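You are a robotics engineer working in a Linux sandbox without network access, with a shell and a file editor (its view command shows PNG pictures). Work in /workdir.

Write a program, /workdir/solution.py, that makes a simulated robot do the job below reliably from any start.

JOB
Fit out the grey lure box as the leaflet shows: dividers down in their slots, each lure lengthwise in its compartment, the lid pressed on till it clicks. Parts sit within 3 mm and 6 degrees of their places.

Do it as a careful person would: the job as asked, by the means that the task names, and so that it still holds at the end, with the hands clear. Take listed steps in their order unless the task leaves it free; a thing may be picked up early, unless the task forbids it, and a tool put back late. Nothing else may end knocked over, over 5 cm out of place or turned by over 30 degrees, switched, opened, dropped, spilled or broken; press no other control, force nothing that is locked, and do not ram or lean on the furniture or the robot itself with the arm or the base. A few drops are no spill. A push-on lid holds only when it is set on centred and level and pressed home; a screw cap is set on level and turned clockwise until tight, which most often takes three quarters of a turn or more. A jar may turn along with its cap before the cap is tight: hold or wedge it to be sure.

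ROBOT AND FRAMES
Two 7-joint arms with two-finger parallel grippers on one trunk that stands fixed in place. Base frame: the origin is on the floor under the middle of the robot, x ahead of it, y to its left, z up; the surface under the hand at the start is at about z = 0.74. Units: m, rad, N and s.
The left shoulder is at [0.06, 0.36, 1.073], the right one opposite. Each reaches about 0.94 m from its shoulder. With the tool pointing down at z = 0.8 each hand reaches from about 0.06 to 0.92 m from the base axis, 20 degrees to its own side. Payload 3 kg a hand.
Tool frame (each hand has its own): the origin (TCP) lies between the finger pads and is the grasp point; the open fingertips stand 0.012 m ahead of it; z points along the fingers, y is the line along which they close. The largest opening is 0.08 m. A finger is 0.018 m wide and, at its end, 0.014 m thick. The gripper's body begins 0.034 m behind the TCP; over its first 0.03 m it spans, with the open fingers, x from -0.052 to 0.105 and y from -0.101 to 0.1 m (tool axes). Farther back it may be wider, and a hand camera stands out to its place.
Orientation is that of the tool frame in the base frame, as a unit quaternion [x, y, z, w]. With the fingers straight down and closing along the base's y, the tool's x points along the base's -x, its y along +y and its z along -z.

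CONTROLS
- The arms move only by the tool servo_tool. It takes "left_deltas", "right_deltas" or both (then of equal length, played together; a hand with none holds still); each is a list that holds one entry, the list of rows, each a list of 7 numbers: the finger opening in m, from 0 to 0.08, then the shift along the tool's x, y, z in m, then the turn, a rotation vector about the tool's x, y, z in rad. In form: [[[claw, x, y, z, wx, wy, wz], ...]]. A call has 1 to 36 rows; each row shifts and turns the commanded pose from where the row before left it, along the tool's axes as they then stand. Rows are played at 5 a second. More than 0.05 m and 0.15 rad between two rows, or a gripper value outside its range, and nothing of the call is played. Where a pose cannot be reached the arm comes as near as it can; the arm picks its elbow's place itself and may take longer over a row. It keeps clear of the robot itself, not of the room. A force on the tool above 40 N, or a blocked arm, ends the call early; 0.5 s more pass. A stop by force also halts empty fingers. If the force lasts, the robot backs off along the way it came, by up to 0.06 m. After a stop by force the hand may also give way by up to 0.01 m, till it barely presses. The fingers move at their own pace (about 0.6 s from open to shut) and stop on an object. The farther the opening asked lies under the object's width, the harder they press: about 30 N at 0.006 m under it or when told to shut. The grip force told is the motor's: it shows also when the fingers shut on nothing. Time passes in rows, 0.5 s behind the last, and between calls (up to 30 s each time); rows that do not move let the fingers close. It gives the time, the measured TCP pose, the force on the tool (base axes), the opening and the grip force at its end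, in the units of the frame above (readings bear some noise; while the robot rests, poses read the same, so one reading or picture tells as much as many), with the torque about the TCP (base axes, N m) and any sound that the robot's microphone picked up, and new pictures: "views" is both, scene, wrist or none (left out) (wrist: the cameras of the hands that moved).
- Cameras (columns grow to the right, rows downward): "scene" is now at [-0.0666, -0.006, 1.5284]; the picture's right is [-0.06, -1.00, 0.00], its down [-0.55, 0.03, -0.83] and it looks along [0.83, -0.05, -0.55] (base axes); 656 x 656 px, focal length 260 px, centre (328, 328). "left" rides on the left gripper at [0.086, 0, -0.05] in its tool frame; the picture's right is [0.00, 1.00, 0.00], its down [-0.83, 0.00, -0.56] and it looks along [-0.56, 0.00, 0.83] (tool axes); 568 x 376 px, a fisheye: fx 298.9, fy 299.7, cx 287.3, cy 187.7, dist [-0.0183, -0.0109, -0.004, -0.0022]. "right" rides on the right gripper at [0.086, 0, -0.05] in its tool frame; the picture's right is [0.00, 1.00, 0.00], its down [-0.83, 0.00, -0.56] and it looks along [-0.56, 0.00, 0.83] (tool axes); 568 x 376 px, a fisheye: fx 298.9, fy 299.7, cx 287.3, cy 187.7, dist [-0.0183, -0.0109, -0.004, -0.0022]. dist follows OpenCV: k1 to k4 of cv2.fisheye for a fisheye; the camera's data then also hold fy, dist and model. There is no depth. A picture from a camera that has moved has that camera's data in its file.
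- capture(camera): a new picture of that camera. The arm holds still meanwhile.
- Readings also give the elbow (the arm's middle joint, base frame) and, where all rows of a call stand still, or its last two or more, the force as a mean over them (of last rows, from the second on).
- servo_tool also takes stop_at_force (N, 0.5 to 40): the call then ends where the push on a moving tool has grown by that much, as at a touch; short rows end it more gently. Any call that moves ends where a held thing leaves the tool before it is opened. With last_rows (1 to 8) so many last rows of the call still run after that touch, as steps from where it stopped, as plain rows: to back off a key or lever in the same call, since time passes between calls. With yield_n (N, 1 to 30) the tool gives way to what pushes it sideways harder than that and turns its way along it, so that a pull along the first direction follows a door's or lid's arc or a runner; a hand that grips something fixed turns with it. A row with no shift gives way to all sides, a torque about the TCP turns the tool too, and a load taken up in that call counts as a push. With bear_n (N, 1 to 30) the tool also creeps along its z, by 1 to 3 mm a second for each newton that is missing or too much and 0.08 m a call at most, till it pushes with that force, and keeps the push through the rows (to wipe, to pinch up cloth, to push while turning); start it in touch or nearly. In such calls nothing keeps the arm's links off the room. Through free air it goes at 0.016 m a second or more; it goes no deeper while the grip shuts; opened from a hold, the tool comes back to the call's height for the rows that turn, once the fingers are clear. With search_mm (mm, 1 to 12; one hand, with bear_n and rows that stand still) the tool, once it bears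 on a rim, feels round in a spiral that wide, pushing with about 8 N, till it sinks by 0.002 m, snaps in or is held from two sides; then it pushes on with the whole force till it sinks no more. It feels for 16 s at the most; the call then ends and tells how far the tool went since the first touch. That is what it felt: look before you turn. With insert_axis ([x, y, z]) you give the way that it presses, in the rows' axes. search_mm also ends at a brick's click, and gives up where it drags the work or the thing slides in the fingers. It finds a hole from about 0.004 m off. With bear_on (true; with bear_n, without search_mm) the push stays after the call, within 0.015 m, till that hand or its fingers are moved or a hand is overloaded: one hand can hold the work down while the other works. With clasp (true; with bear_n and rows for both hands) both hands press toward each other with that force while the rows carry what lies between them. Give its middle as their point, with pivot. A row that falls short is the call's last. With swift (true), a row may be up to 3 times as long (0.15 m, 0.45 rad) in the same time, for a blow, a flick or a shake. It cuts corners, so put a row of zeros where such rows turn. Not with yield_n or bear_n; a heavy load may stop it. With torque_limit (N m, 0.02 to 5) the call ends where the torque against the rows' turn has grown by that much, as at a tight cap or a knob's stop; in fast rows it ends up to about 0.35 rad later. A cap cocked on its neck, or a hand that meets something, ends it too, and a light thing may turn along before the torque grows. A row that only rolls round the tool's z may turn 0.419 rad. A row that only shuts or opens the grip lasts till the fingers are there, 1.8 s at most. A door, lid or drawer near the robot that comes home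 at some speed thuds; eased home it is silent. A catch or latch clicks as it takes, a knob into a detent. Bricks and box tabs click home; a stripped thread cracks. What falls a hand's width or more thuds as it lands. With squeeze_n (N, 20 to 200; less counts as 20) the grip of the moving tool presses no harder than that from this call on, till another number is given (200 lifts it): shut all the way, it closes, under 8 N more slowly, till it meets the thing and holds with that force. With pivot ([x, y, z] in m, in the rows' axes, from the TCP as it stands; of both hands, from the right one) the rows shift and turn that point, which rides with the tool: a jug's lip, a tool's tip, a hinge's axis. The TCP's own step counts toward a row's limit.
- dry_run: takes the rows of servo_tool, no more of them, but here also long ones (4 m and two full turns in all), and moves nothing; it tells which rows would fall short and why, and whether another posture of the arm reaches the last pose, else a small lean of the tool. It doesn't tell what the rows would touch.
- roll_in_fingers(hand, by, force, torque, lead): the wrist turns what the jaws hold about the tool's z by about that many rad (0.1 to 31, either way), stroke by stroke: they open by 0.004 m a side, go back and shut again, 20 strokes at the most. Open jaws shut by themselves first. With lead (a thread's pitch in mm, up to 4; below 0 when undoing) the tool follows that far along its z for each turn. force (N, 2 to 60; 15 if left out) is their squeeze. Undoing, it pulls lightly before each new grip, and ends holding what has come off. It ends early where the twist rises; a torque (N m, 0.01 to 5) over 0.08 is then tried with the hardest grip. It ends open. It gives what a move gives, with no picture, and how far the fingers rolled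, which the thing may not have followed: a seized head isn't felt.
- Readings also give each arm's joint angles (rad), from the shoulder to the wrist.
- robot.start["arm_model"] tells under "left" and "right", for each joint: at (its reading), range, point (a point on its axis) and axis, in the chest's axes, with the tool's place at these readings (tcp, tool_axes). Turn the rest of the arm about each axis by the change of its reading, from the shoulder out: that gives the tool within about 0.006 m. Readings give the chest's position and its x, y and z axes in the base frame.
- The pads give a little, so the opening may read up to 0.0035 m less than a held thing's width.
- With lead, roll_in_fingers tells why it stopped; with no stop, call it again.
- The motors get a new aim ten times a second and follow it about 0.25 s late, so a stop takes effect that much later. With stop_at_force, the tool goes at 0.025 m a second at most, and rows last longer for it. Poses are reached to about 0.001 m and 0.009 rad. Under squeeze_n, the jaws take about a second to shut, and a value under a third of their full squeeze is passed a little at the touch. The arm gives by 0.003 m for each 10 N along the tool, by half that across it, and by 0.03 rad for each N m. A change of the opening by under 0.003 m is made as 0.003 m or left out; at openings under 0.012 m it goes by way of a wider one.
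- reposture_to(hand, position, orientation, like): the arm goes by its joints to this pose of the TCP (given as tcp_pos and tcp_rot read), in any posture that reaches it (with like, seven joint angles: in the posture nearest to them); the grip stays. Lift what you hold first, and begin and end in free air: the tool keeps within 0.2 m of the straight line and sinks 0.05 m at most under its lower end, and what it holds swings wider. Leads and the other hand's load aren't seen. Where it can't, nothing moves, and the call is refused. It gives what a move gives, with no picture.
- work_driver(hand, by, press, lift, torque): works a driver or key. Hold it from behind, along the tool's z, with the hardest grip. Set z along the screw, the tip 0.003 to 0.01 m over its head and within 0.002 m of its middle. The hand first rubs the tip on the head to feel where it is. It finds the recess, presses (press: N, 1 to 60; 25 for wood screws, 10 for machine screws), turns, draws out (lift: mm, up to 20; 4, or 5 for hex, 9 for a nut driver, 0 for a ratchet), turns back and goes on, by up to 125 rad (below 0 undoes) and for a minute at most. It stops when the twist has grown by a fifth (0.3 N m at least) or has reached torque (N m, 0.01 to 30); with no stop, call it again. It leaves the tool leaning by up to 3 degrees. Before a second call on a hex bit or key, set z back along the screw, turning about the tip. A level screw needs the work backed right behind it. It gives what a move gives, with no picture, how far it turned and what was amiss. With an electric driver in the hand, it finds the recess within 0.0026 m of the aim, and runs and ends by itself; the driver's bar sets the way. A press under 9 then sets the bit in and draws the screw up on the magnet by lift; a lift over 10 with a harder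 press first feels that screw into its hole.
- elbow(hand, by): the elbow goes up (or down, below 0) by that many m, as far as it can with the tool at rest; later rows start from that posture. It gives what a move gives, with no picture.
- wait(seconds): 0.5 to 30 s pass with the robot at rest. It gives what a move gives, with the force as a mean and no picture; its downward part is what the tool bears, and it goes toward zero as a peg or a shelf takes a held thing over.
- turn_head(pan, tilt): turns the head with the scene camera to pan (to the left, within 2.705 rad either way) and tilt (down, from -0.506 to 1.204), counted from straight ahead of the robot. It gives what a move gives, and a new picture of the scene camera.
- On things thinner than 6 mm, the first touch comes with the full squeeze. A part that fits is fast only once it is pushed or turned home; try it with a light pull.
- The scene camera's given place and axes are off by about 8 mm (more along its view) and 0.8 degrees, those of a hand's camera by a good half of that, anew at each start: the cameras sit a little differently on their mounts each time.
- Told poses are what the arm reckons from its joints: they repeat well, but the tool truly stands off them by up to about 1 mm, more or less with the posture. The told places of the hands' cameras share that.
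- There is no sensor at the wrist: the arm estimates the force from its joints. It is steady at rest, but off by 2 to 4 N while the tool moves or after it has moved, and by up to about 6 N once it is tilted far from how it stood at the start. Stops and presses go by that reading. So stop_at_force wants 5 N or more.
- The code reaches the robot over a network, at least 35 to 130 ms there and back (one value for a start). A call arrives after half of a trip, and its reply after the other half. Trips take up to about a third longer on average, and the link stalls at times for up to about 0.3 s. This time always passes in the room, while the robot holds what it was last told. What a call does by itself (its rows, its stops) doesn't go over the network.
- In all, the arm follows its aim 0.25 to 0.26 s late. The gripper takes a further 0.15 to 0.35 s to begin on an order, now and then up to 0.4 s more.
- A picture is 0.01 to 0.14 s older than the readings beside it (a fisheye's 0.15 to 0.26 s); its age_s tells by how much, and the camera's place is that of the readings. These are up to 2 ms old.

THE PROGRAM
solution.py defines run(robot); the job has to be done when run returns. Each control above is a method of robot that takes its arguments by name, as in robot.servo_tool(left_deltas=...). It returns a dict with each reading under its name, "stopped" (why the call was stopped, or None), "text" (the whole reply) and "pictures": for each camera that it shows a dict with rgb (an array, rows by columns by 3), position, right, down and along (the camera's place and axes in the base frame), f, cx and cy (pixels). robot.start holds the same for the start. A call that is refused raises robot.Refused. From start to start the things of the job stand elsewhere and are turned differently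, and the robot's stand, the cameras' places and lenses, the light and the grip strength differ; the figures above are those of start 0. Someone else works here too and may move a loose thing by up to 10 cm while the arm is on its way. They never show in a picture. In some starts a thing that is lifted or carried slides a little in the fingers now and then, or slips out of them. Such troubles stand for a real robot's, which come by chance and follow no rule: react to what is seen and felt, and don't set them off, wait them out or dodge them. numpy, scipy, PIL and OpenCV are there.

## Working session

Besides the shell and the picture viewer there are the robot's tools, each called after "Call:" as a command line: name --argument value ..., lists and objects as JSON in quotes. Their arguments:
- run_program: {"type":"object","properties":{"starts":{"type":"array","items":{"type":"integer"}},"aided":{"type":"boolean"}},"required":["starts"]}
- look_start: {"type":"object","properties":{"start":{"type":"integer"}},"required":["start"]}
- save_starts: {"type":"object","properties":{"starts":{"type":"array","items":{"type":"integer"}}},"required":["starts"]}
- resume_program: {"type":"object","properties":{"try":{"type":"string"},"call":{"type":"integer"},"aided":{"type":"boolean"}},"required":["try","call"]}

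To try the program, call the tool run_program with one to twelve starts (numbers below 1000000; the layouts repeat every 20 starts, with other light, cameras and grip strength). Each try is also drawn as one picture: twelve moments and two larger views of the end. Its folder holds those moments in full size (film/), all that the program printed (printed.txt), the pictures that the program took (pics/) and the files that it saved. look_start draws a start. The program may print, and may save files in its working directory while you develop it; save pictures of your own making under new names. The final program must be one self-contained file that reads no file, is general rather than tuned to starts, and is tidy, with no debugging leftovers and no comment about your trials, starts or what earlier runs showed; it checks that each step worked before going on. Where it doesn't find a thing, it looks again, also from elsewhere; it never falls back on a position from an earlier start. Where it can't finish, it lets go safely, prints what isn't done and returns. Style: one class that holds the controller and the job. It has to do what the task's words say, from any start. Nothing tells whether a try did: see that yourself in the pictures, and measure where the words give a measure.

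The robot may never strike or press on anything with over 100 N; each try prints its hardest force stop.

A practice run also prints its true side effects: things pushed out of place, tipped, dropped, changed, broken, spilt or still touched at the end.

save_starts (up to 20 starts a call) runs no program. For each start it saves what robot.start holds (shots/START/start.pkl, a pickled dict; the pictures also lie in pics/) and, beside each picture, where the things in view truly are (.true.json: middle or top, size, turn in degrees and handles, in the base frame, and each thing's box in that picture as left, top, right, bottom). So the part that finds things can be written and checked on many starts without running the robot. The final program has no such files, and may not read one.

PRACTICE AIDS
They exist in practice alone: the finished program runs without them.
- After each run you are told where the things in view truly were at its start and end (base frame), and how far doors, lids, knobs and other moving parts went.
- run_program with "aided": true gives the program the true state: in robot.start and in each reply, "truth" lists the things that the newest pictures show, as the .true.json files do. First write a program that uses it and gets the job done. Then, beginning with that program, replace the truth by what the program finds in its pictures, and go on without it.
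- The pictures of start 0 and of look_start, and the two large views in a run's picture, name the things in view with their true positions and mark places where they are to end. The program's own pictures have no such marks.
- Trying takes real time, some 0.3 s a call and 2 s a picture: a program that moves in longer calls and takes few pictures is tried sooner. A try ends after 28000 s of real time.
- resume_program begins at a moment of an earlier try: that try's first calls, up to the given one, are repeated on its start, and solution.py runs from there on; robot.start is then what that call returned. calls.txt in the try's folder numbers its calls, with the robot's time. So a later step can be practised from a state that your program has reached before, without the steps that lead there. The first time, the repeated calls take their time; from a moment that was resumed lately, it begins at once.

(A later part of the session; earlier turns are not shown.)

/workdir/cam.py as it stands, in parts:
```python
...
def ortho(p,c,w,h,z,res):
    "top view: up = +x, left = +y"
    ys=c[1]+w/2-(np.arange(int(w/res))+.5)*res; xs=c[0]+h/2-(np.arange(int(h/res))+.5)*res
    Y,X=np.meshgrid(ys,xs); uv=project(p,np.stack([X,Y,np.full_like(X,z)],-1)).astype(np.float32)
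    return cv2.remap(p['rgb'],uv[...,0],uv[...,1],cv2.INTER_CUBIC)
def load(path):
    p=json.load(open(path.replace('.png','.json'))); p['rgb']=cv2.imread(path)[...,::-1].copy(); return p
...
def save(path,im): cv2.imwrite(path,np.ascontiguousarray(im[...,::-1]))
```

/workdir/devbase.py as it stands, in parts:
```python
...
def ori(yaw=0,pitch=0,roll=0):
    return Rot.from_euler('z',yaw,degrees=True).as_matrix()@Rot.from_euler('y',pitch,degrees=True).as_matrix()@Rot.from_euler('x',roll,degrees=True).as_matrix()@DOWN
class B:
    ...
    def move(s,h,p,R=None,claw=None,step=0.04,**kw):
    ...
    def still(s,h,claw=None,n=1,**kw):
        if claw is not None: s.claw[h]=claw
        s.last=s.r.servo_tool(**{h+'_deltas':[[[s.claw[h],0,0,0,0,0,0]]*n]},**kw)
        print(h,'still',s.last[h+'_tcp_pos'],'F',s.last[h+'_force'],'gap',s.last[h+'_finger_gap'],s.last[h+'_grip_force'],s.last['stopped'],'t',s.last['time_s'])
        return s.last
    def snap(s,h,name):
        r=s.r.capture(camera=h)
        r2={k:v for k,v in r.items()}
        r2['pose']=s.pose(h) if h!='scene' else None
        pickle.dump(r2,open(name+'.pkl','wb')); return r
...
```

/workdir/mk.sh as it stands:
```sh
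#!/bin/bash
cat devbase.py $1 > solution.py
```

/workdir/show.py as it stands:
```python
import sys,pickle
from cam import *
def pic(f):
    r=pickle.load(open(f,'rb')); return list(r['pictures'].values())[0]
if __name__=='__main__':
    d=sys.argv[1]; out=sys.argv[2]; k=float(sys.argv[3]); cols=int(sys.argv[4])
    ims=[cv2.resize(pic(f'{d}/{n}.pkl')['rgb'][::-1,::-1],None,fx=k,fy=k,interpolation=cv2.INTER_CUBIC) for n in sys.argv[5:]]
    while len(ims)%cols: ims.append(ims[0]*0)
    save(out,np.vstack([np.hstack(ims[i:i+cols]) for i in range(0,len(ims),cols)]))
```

View /workdir/v/a.png

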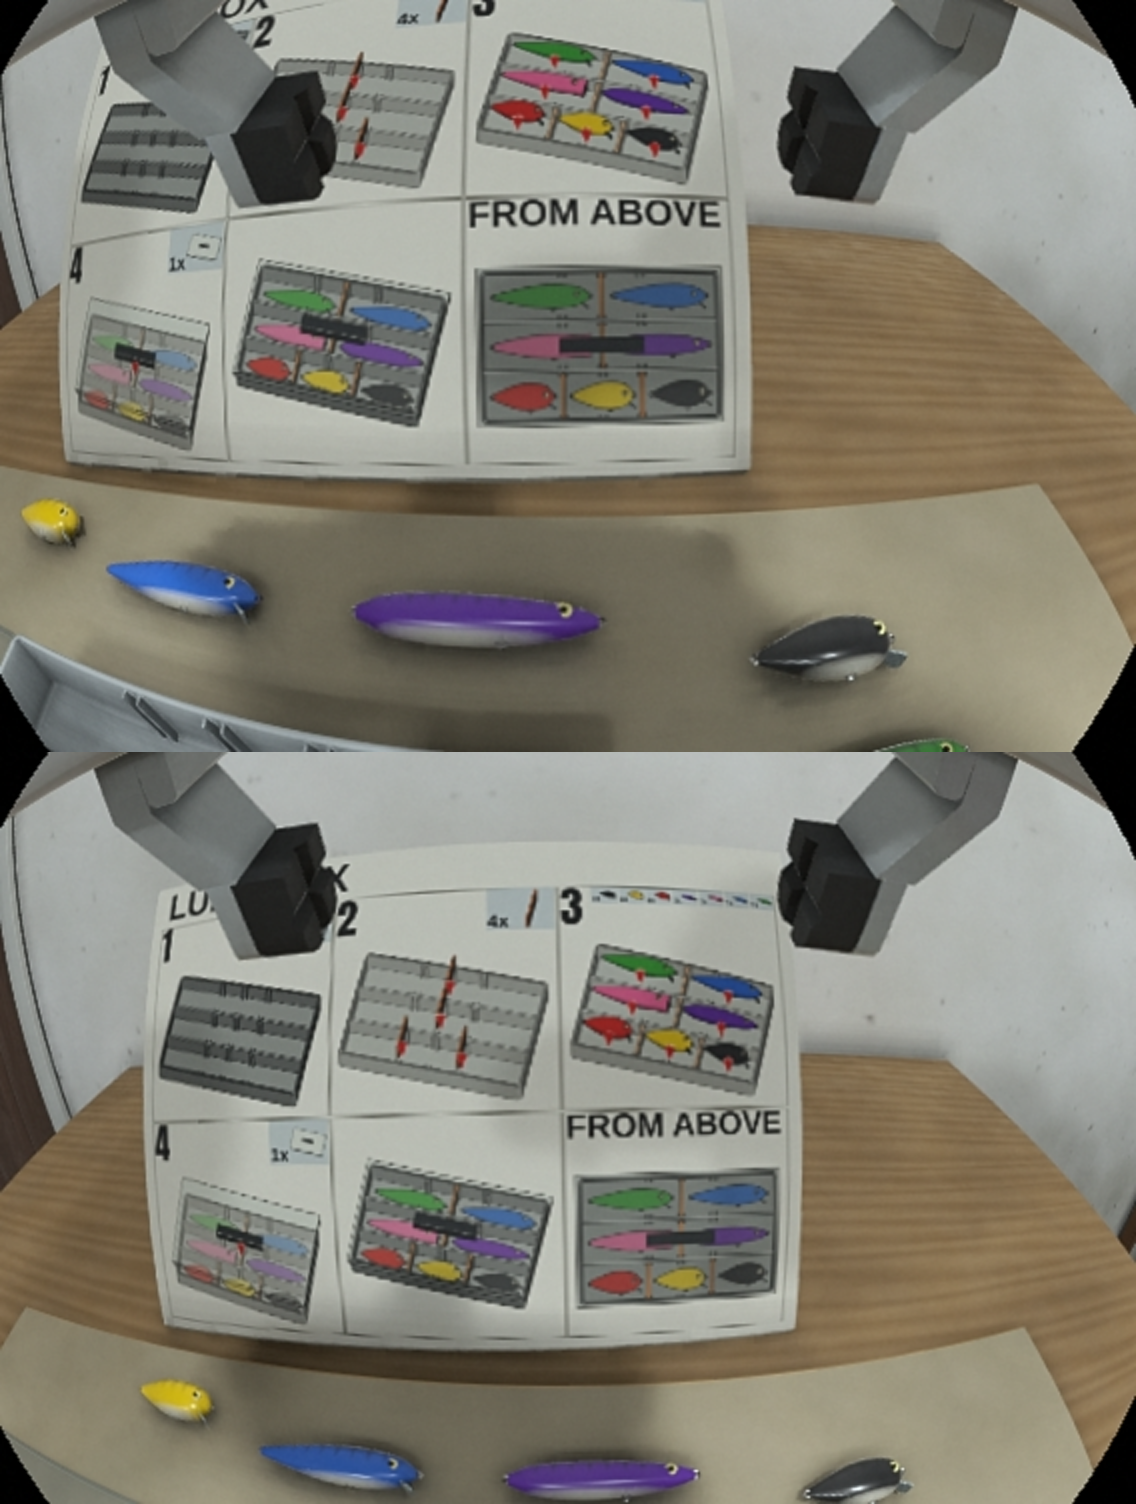

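View /workdir/v/b.png

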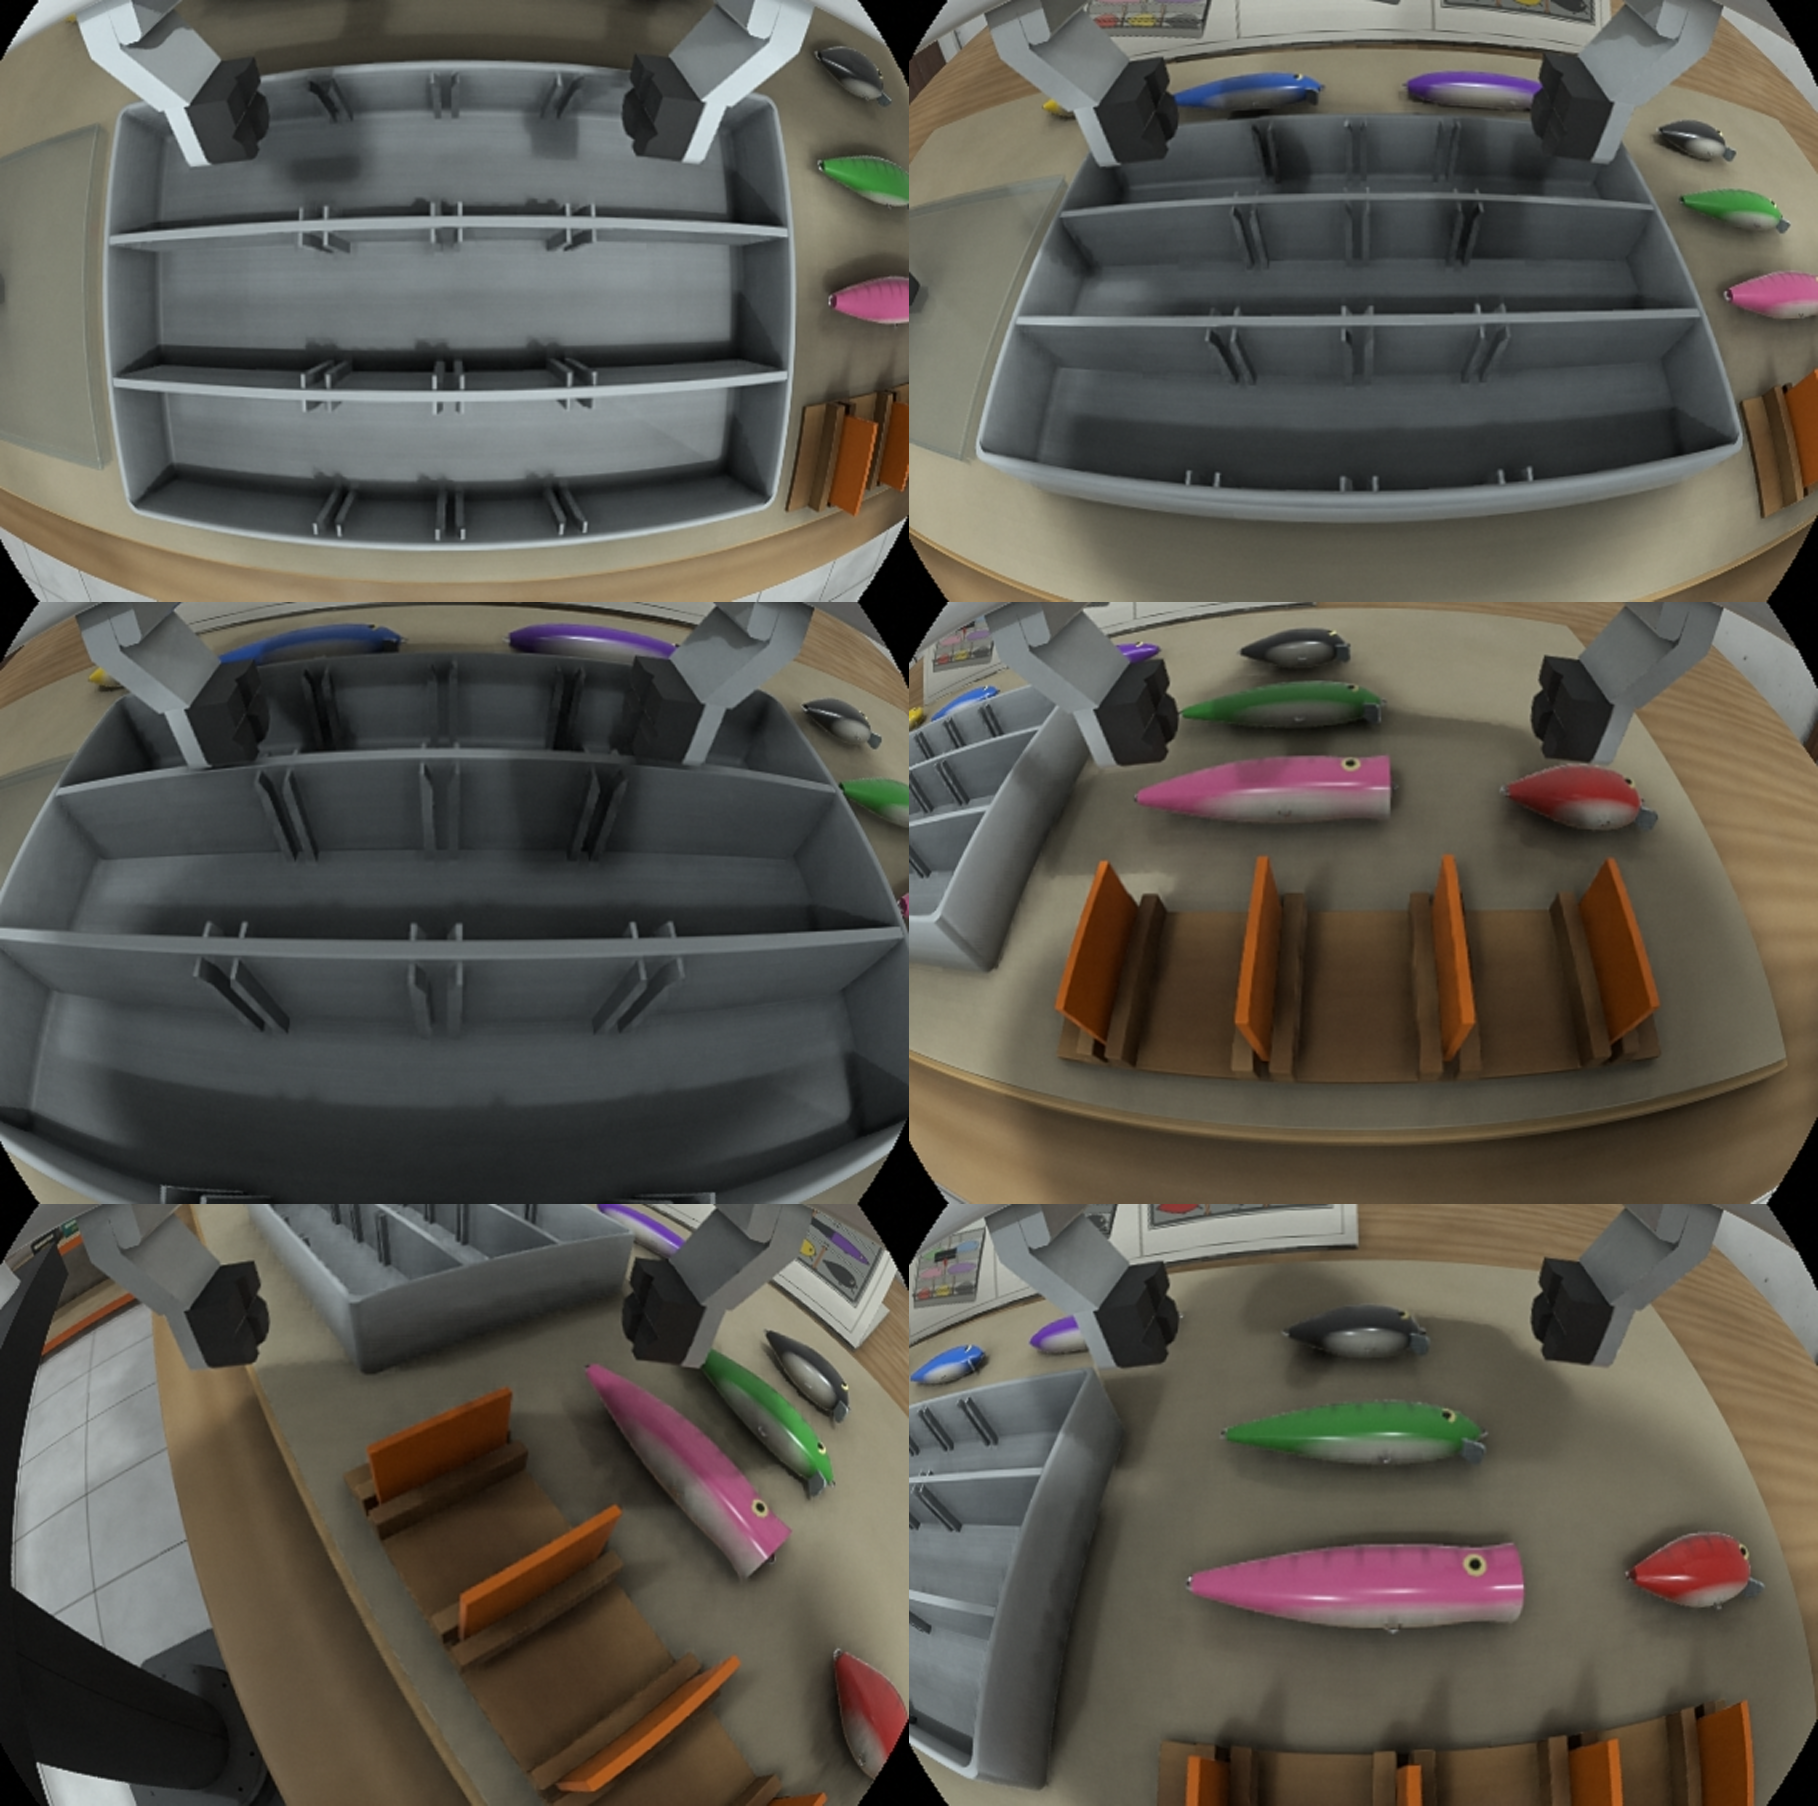

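View /workdir/v/c.png

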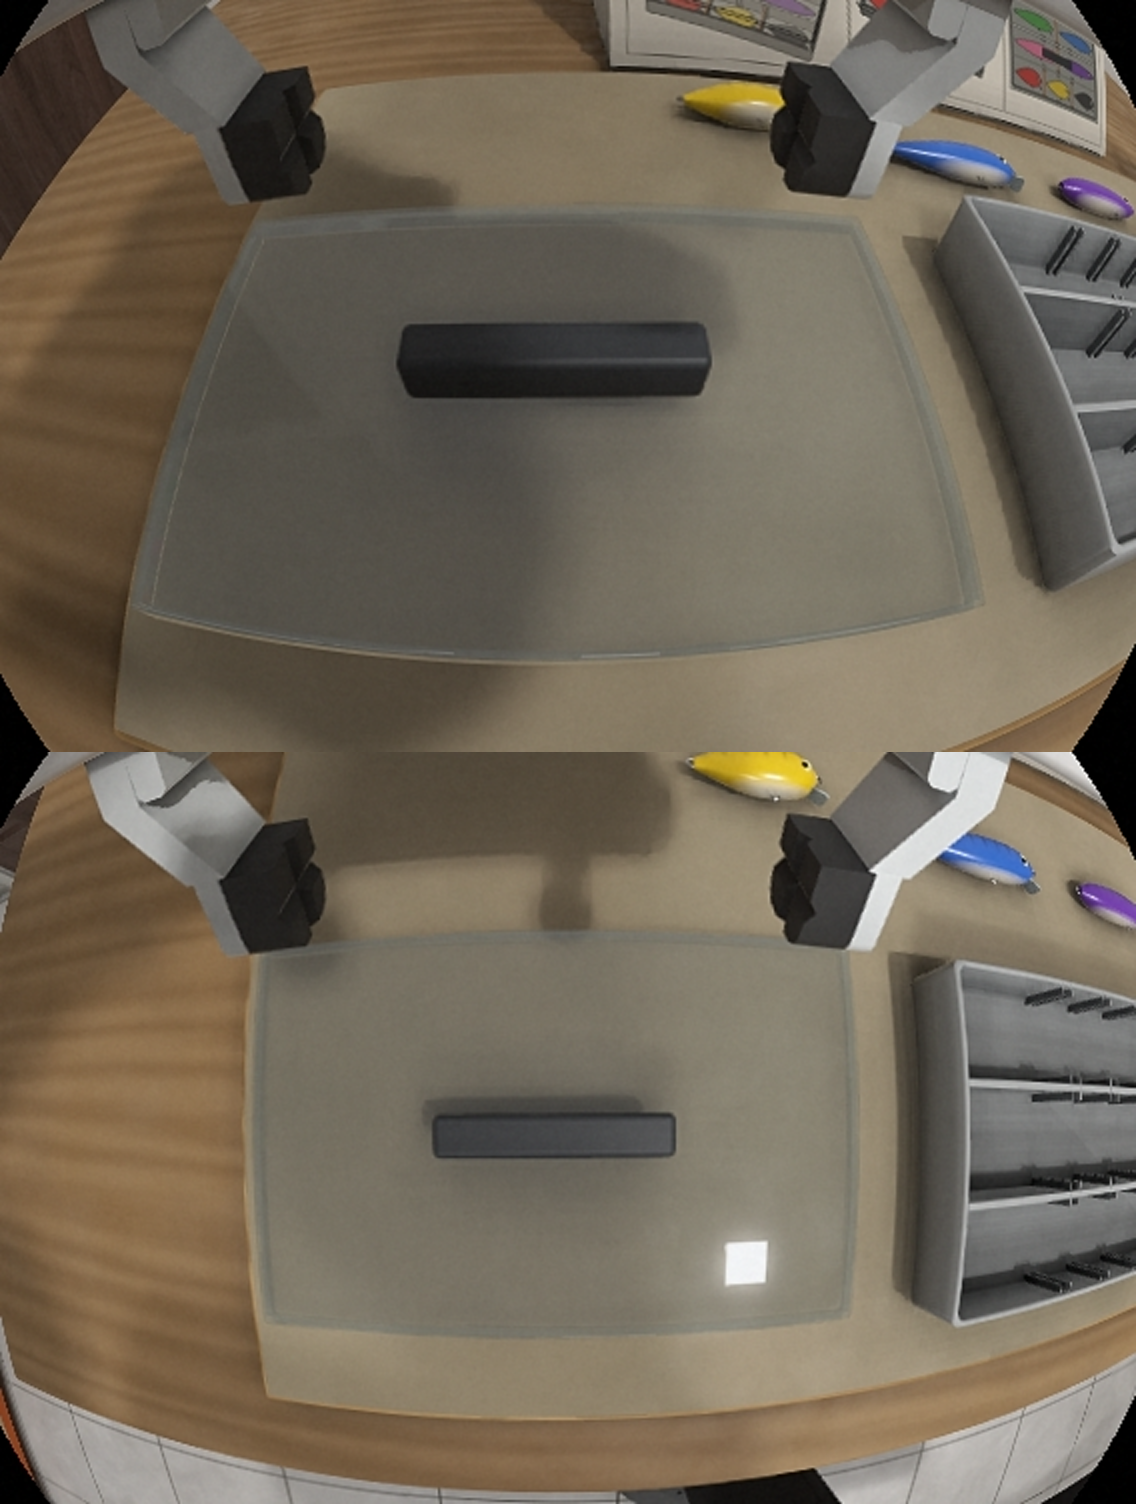

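View /workdir/runs/003_start6/film.png

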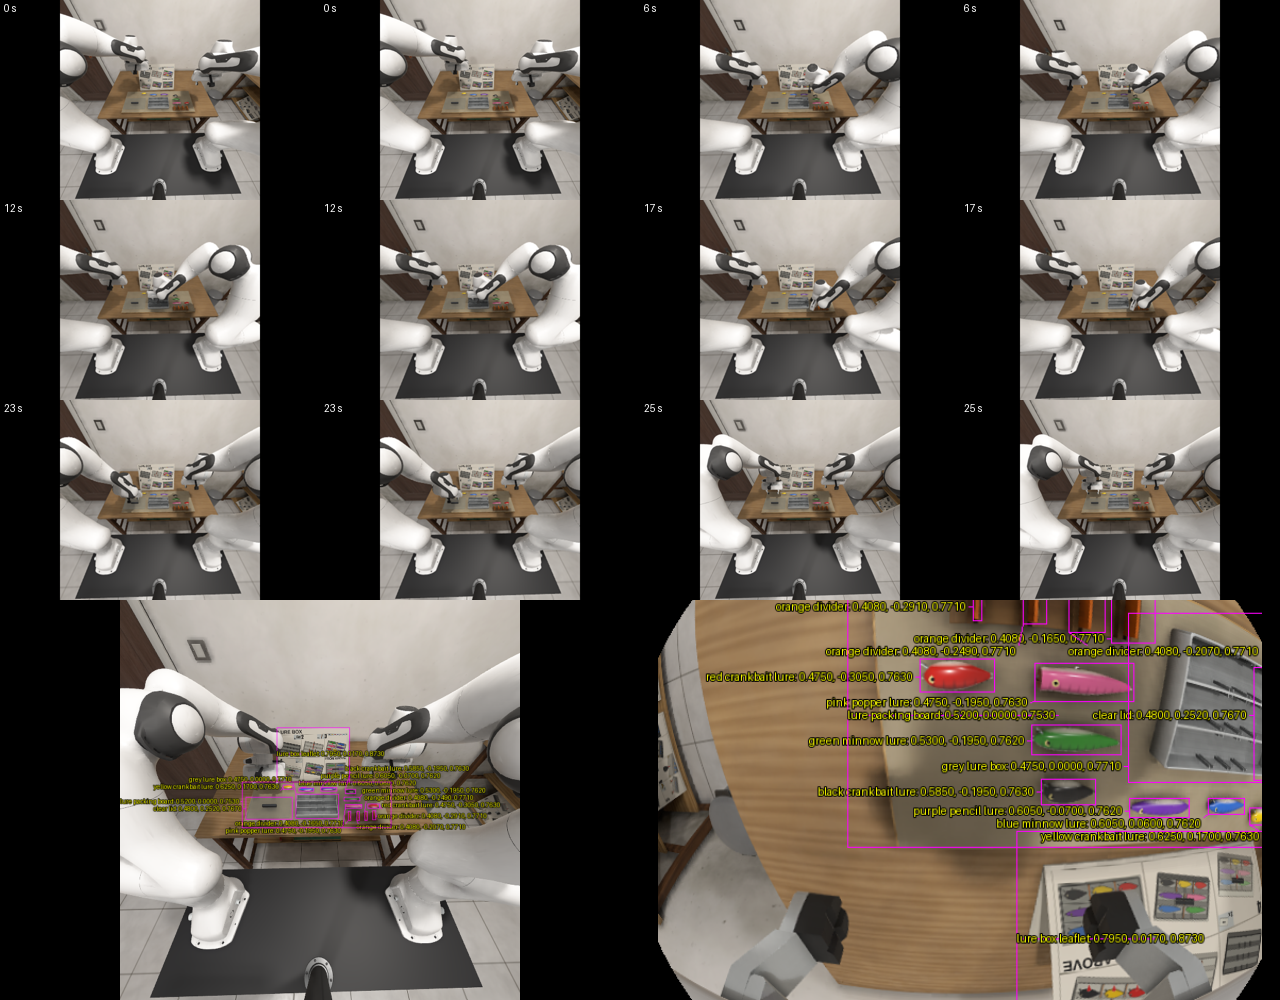

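```bash
cd /workdir; cat runs/003_start6/calls.txt | head -20; python3 -c "
from show import *
p=pic('runs/003_start6/box1.pkl'); print({k:v for k,v in p.items() if k!='rgb'})
im=ortho(p,(0.475,0),0.24,0.16,0.788,0.00015)
save('v/a.png',im)
r=pickle.load(open('runs/003_start6/box1.pkl','rb')); print(r['truth'][:3])
"
```

```text
1 1.8 s servo_tool
2 1.8 s capture
3 4.4 s servo_tool
4 4.5 s capture
5 5.8 s servo_tool
6 5.9 s capture
7 7.0 s servo_tool
8 7.1 s capture
9 9.2 s servo_tool
10 9.3 s capture
11 10.5 s servo_tool
12 10.5 s capture
13 12.1 s servo_tool
14 12.1 s capture
15 13.1 s servo_tool
16 13.1 s capture
17 14.9 s servo_tool
18 14.9 s capture
19 17.3 s servo_tool
20 17.3 s capture
{'position': array([ 4.755e-01, -1.000e-04,  9.125e-01]), 'right': array([-0.0032,  1.    ,  0.0019]), 'down': array([ 1.    ,  0.0032, -0.002 ]), 'along': array([-0.002 ,  0.0019, -1.    ]), 'f': 298.9, 'cx': 287.3, 'cy': 187.7, 'fy': 299.7, 'dist': array([-0.0183, -0.0109, -0.004 , -0.0022]), 'model': 'fisheye', 'age_s': 0.221}
[{'name': 'orange divider', 'centre': [0.408, -0.165, 0.771], 'size': [0.003, 0.04, 0.029], 'yaw': -90.0, 'tilt': 0, 'foot_top_z': [0.757, 0.786]}, {'name': 'orange divider', 'centre': [0.408, -0.207, 0.771], 'size': [0.003, 0.04, 0.029], 'yaw': -90.0, 'tilt': 0, 'foot_top_z': [0.757, 0.786]}, {'name': 'orange divider', 'centre': [0.408, -0.249, 0.771], 'size': [0.003, 0.04, 0.029], 'yaw': -90.0, 'tilt': 0, 'foot_top_z': [0.757, 0.786]}]
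```

View /workdir/v/a.png

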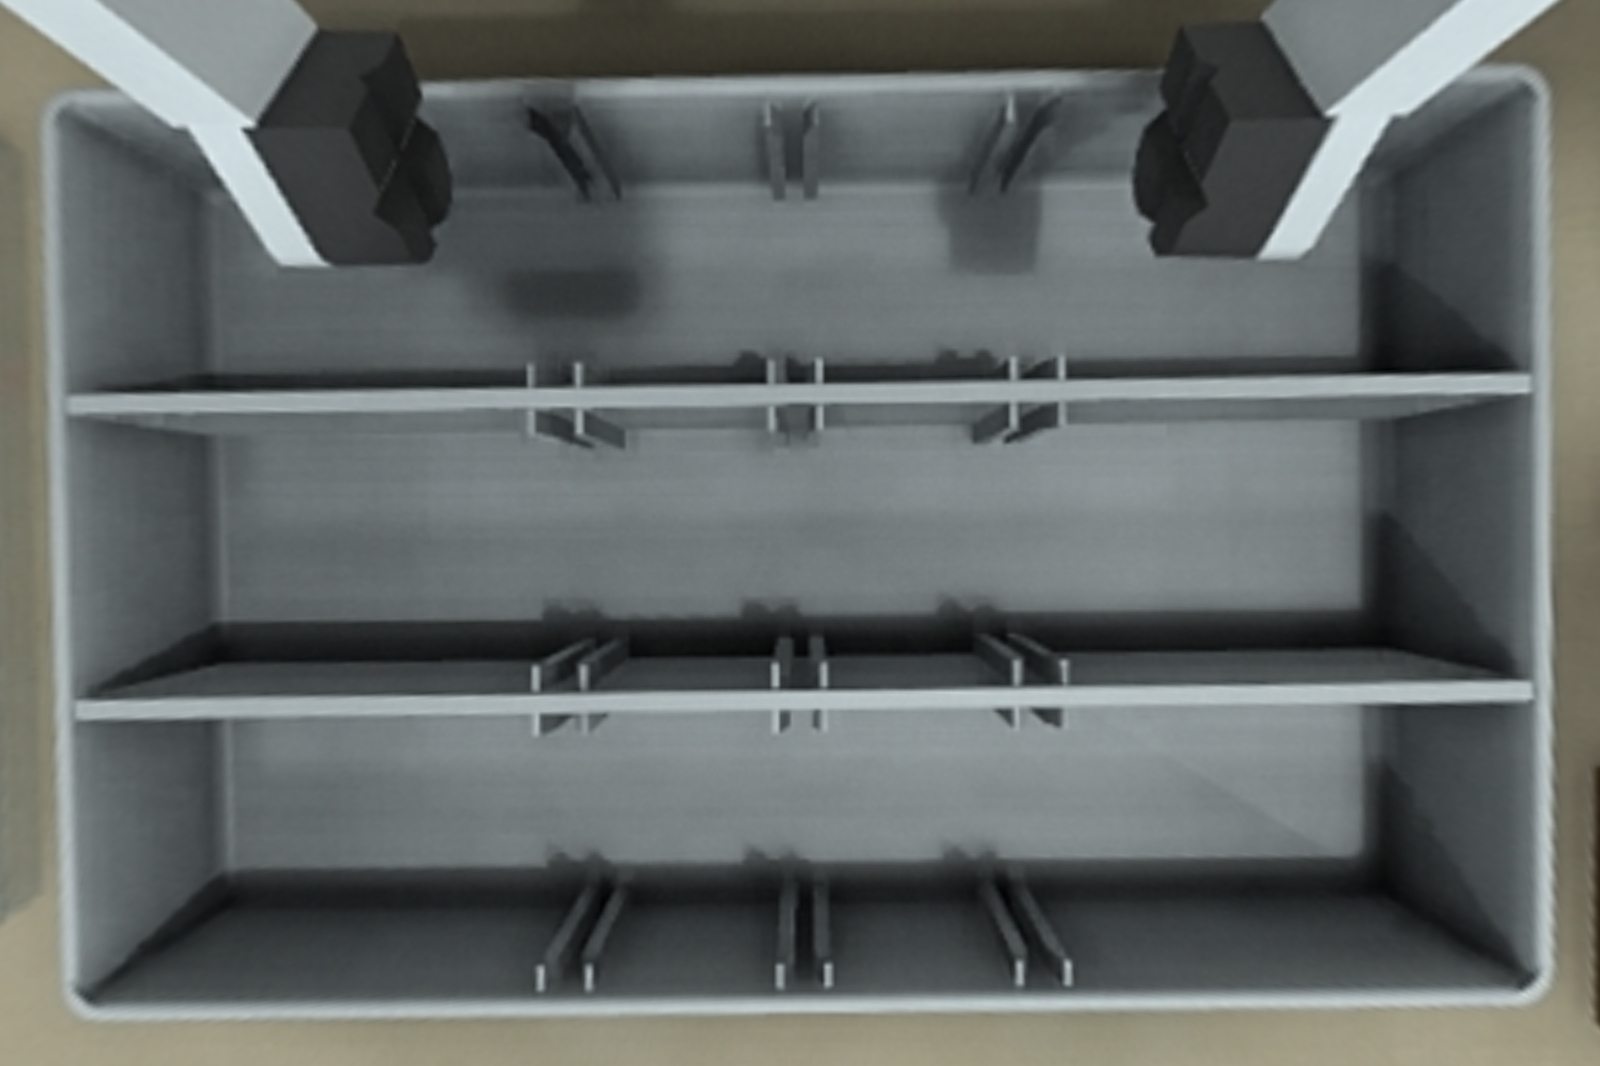

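```bash
cd /workdir; cat > e2.py <<'E'
def run(robot):
    b=B(robot); T={t['name']:t for t in robot.start['truth']}
    c=np.array(T['grey lure box']['centre']); c[2]=0
    h='right'; R=ori()
    b.move('left',[0.45,0.45,1.0],ori())
    p=c+[0,-0.07,0.83]
    b.move(h,p,R)
    for i in range(3): b.still(h); print(b.last[h+'_tcp_rot'])
    for i in range(4): b.move(h,p,R)
    for i in range(4): b.move(h,p+[0.0003*(i+1),0,0],R)
    for i in range(4): b.move(h,p+[0.0012,0.0003*(i+1),0],R)
    b.last=robot.wait(seconds=2); print(b.last['text'])
    R=ori(90)
    p=c+[0,-0.07,0.805]
    b.move(h,p,R,claw=0.0)
    for g in (0.0,0.012,0.015,0.018,0.021):
        b.move(h,p,R,claw=g); b.still(h,n=3); b.snap(h,'g%02d'%(g*1000))
        b.move(h,c+[0,-0.07,0.765],R,step=0.004,stop_at_force=6)
        print(b.last['text'])
        b.snap(h,'d%02d'%(g*1000))
        print([t for t in b.r.capture(camera=h)['truth'] if 'grey' in t['name']])
        b.move(h,p,R)
E
./mk.sh e2.py
```

```text
(no output)
```

Call:
run_program --starts '[6]' --aided true

```text
start 6: the program ran to its end; ended at 46 s after 54 calls; force stops 0; side effects: none; picture: runs/004_start6/film.png
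truly, at the start (base frame, m): orange divider middle [0.408, -0.165, 0.771], turned -90.0 degrees; orange divider middle [0.408, -0.207, 0.771], turned -90.0 degrees; orange divider middle [0.408, -0.249, 0.771], turned -90.0 degrees; orange divider middle [0.408, -0.291, 0.771], turned -90.0 degrees; green minnow lure middle [0.53, -0.195, 0.762], turned -76.0 degrees; blue minnow lure middle [0.605, 0.06, 0.762], turned -76.0 degrees; pink popper lure middle [0.475, -0.195, 0.763], turned -88.0 degrees; purple pencil lure middle [0.605, -0.07, 0.762], turned -76.0 degrees; red crankbait lure middle [0.475, -0.305, 0.763], turned -81.0 degrees; yellow crankbait lure middle [0.625, 0.17, 0.763], turned -81.0 degrees; black crankbait lure middle [0.585, -0.195, 0.763], turned -81.0 degrees; clear lid middle [0.48, 0.252, 0.767], turned -90.0 degrees; lure box leaflet middle [0.795, 0.017, 0.873], turned -88.0 degrees; lure packing board middle [0.52, 0.0, 0.753], turned -90.0 degrees; grey lure box middle [0.475, 0.0, 0.771], turned -90.0 degrees
truly, at the end (base frame, m): orange divider middle [0.408, -0.165, 0.771], turned -90.0 degrees; orange divider middle [0.408, -0.207, 0.771], turned -90.0 degrees; orange divider middle [0.408, -0.249, 0.771], turned -90.0 degrees; orange divider middle [0.408, -0.291, 0.771], turned -90.0 degrees; green minnow lure middle [0.53, -0.195, 0.762], turned -76.0 degrees; blue minnow lure middle [0.605, 0.06, 0.762], turned -76.0 degrees; pink popper lure middle [0.475, -0.195, 0.763], turned -88.0 degrees; purple pencil lure middle [0.605, -0.07, 0.762], turned -76.0 degrees; red crankbait lure middle [0.475, -0.305, 0.763], turned -81.0 degrees; yellow crankbait lure middle [0.625, 0.17, 0.763], turned -81.0 degrees; black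 crankbait lure middle [0.585, -0.195, 0.763], turned -81.0 degrees; clear lid middle [0.48, 0.252, 0.767], turned -90.0 degrees; grey lure box middle [0.475, 0.0, 0.771], turned -90.0 degrees; lure packing board middle [0.52, 0.0, 0.753], turned -90.0 degrees; lure box leaflet middle [0.795, 0.017, 0.873], turned -88.0 degrees
 0.13]
right_finger_gap: 0.018
right_grip_force: 0.1
right_joint angles: [0.072, 0.461, 0.478, 2.335, -0.52, 0.443, -0.583]
right_elbow: [0.2631, -0.3069, 1.3241]
right joints allow a turn about the tool's z of: [3.84, -3.491]
chest position: [0.0003, 0.0001, 1.0732]
chest axes: [[1.0, 0.0, 0.0], [0.0, 1.0, 0.0], [0.0, 0.0, 1.0]]
head pan, tilt: [-0.016, 0.88]
stopped in row 4 (right hand): the force on the tool changed by as much as was asked; the commanded pose now lies on the row's line, as far along as the tool got
[{'name': 'grey lure box', 'centre': [0.475, 0.0, 0.771], 'size': [0.216, 0.135, 0.034], 'yaw': -90.0, 'tilt': 0, 'foot_top_z': [0.754, 0.788]}]
right to [ 0.475 -0.07   0.805] err [-0.3 -0.1 -0.2] [0.4  0.24 0.08] F [-1.0, 0.3, -1.0] gap 0.018 0.1 None t 41.2
right to [ 0.475 -0.07   0.805] err [-0.3  0.  -0.2] [-0.08 -0.24  0.16] F [-0.8, -1.0, -1.1] gap 0.021 0.0 None t 42.5
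right still [0.4747, -0.07, 0.8048] F [-0.8, -1.0, -1.1] gap 0.021 0.1 None t 43.7
right to [ 0.475 -0.07   0.765] err [ 0.1  0.1 34.8] [-0.08 -0.24  0.16] F [-0.9, -0.4, 2.3] gap 0.021 0.1 stopped in row 3 (right hand): the force on the tool changed by as much as was asked; the commanded pose now lies on the row's line, as far along as the tool got t 44.9
time_s: 44.9
left_tcp_pos: [0.4499, 0.4498, 1.0]
left_tcp_rot: [0.0, 1.0, 0.0, 0.0]
left_force: [0.2, 0.4, 1.7]
left_ft_torque: [0.07, 0.1, -0.01]
left_finger_gap: 0.08
left_grip_force: 0.1
left_joint angles: [-0.058, -0.356, -0.171, 2.641, -0.079, 0.853, -0.166]
left_elbow: [0.0262, 0.3721, 1.3981]
right_tcp_pos: [0.4751, -0.0699, 0.7998]
right_tcp_rot: [0.708, -0.706, 0.002, -0.001]
right_force: [-0.9, -0.4, 2.3]
right_ft_torque: [-0.1, 0.0, 0.03]
right_finger_gap: 0.021
right_grip_force: 0.1
right_joint angles: [0.065, 0.461, 0.482, 2.337, -0.517, 0.44, -0.595]
right_elbow: [0.263, -0.3081, 1.3229]
right joints allow a turn about the tool's z of: [3.84, -3.491]
chest position: [0.0003, 0.0001, 1.0732]
chest axes: [[1.0, 0.0, 0.0], [0.0, 1.0, 0.0], [0.0, 0.0, 1.0]]
head pan, tilt: [-0.016, 0.88]
stopped in row 3 (right hand): the force on the tool changed by as much as was asked; the commanded pose now lies on the row's line, as far along as the tool got
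[{'name': 'grey lure box', 'centre': [0.475, 0.0, 0.771], 'size': [0.216, 0.135, 0.034], 'yaw': -90.0, 'tilt': 0, 'foot_top_z': [0.754, 0.788]}]
right to [ 0.475 -0.07   0.805] err [ 0.3  0.1 -0.3] [-0.08  0.24  0.16] F [0.2, -0.5, -1.1] gap 0.021 0.0 None t 45.8
```

```bash
cd /workdir; grep -E "^(right (to|still)|\[0|\[-0)" runs/004_start6/printed.txt | cut -c1-150; python3 show.py runs/004_start6 v/a.png 1.5 2 g00 d00 d12 d15
```

```text
right to [ 0.475 -0.07   0.83 ] err [-1.3  0.3 -0.4] [-0.23  0.23  0.  ] F [0.4, -1.1, -1.1] gap 0.08 0.1 None t 4.9
right still [0.4745, -0.0697, 0.8289] F [0.0, -1.3, -0.8] gap 0.08 0.1 None t 5.7
[0.0, 1.0, 0.0, -0.001]
right still [0.4746, -0.0697, 0.829] F [0.0, -1.2, -0.7] gap 0.08 0.0 None t 6.4
[0.0, 1.0, 0.0, -0.001]
right still [0.4746, -0.0697, 0.829] F [0.1, -1.3, -0.7] gap 0.08 0.1 None t 7.2
[0.0, 1.0, 0.0, -0.001]
right to [ 0.475 -0.07   0.83 ] err [-0.1  0.2  0.6] [0.   0.11 0.  ] F [-0.9, 0.5, -2.0] gap 0.08 0.1 None t 8.1
right to [ 0.475 -0.07   0.83 ] err [-0.3  0.1  0.4] [0.   0.11 0.  ] F [-0.8, 0.3, -1.9] gap 0.08 0.0 None t 8.8
right to [ 0.475 -0.07   0.83 ] err [-0.2 -0.1 -0.8] [-0.11 -0.34  0.  ] F [-0.1, 0.3, 1.0] gap 0.08 0.1 None t 9.6
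right to [ 0.475 -0.07   0.83 ] err [0.3 0.  1. ] [0.   0.11 0.11] F [-0.3, -0.5, -0.3] gap 0.08 0.0 None t 10.3
right to [ 0.4753 -0.07    0.83  ] err [ 0.1 -0.2 -0.2] [-0.11  0.11  0.  ] F [-0.3, -0.9, 0.0] gap 0.08 0.1 None t 11.1
right to [ 0.4756 -0.07    0.83  ] err [ 0.  -0.2  0. ] [ 0.23 -0.23  0.  ] F [-0.3, 0.0, 0.2] gap 0.08 0.0 None t 12.0
right to [ 0.4759 -0.07    0.83  ] err [ 0.  -0.3 -0.4] [ 0.23 -0.23  0.  ] F [-0.1, -0.7, 0.1] gap 0.08 0.0 None t 12.7
right to [ 0.4762 -0.07    0.83  ] err [-0.1  0.4 -0.2] [-0.23  0.23  0.  ] F [-0.7, -1.6, 0.3] gap 0.08 0.2 None t 13.5
right to [ 0.4762 -0.0697  0.83  ] err [-0.2 -0.1 -0.1] [-0.23  0.23  0.  ] F [-0.7, -1.7, 0.3] gap 0.08 0.1 None t 14.2
right to [ 0.4762 -0.0694  0.83  ] err [ 0.9 -0.5  0.3] [ 0.23 -0.23  0.  ] F [0.7, 0.0, -0.3] gap 0.08 0.1 None t 15.0
right to [ 0.4762 -0.0691  0.83  ] err [-0.3  0.4  0.3] [ 0.23 -0.23  0.  ] F [0.2, -0.2, -0.5] gap 0.08 0.0 None t 15.7
right to [ 0.4762 -0.0688  0.83  ] err [-0.2  0.4  0.2] [-0.23  0.34  0.  ] F [0.1, -0.3, -0.3] gap 0.08 0.0 None t 16.5
right to [ 0.475 -0.07   0.805] err [-0.1  0.  -0.1] [-0.08 -0.08 -0.16] F [0.3, -1.2, 1.4] gap 0.0 24.7 None t 22.2
right to [ 0.475 -0.07   0.805] err [-0.1  0.   0. ] [-0.08 -0.08 -0.16] F [0.1, -0.9, 1.3] gap 0.0 24.5 None t 22.9
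right still [0.4749, -0.07, 0.8049] F [0.1, -0.9, 1.2] gap 0.0 24.6 None t 24.1
right to [ 0.475 -0.07   0.765] err [-0.1 -0.3  6.9] [-0.08 -0.08 -0.16] F [-0.8, 0.2, 0.9] gap 0.0 24.9 stopped in row 10 (right hand): the force on 
right to [ 0.475 -0.07   0.805] err [ 0.5 -0.2  0.7] [0.08 0.08 0.32] F [0.4, -1.2, -1.1] gap 0.0 24.7 None t 27.6
right to [ 0.475 -0.07   0.805] err [ 0.1  0.1 -0.2] [0.08 0.08 0.32] F [-0.3, 0.3, -0.8] gap 0.012 0.0 None t 28.8
right still [0.4751, -0.0699, 0.8048] F [-0.3, 0.3, -0.7] gap 0.012 0.1 None t 30.0
right to [ 0.475 -0.07   0.765] err [ 0.5  0.5 34.5] [ 0.08  0.08 -0.16] F [-0.9, -0.3, 0.9] gap 0.012 0.2 stopped in row 3 (right hand): the force on
right to [ 0.475 -0.07   0.805] err [-0.9  0.1 -0.6] [ 0.08  0.24 -0.16] F [-0.1, -1.1, -1.5] gap 0.012 0.1 None t 32.1
right to [ 0.475 -0.07   0.805] err [0.2 0.1 0.9] [ 0.08 -0.24  0.32] F [-0.6, -1.1, -1.0] gap 0.015 0.1 None t 33.3
right still [0.4752, -0.0699, 0.8059] F [-0.6, -1.2, -0.9] gap 0.015 0.1 None t 34.5
right to [ 0.475 -0.07   0.765] err [ 0.7  0.4 34.7] [ 0.08 -0.24  0.32] F [-0.3, -0.8, 1.0] gap 0.015 0.0 stopped in row 4 (right hand): the force on
right to [ 0.475 -0.07   0.805] err [-0.4 -0.8 -0.6] [ 0.08  0.24 -0.16] F [-0.9, -0.4, -0.4] gap 0.015 0.0 None t 36.7
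right to [ 0.475 -0.07   0.805] err [-0.7  0.4  0.4] [-0.41 -0.24 -0.16] F [0.2, -1.8, 0.2] gap 0.018 0.1 None t 37.9
right still [0.4743, -0.0696, 0.8053] F [0.2, -1.7, 0.2] gap 0.018 0.0 None t 39.1
right to [ 0.475 -0.07   0.765] err [ 0.   0.4 34.7] [-0.41 -0.24 -0.16] F [-0.1, -0.5, 0.5] gap 0.018 0.1 stopped in row 4 (right hand): the force on
right to [ 0.475 -0.07   0.805] err [-0.3 -0.1 -0.2] [0.4  0.24 0.08] F [-1.0, 0.3, -1.0] gap 0.018 0.1 None t 41.2
right to [ 0.475 -0.07   0.805] err [-0.3  0.  -0.2] [-0.08 -0.24  0.16] F [-0.8, -1.0, -1.1] gap 0.021 0.0 None t 42.5
right still [0.4747, -0.07, 0.8048] F [-0.8, -1.0, -1.1] gap 0.021 0.1 None t 43.7
right to [ 0.475 -0.07   0.765] err [ 0.1  0.1 34.8] [-0.08 -0.24  0.16] F [-0.9, -0.4, 2.3] gap 0.021 0.1 stopped in row 3 (right hand): the force on
right to [ 0.475 -0.07   0.805] err [ 0.3  0.1 -0.3] [-0.08  0.24  0.16] F [0.2, -0.5, -1.1] gap 0.021 0.0 None t 45.8
```

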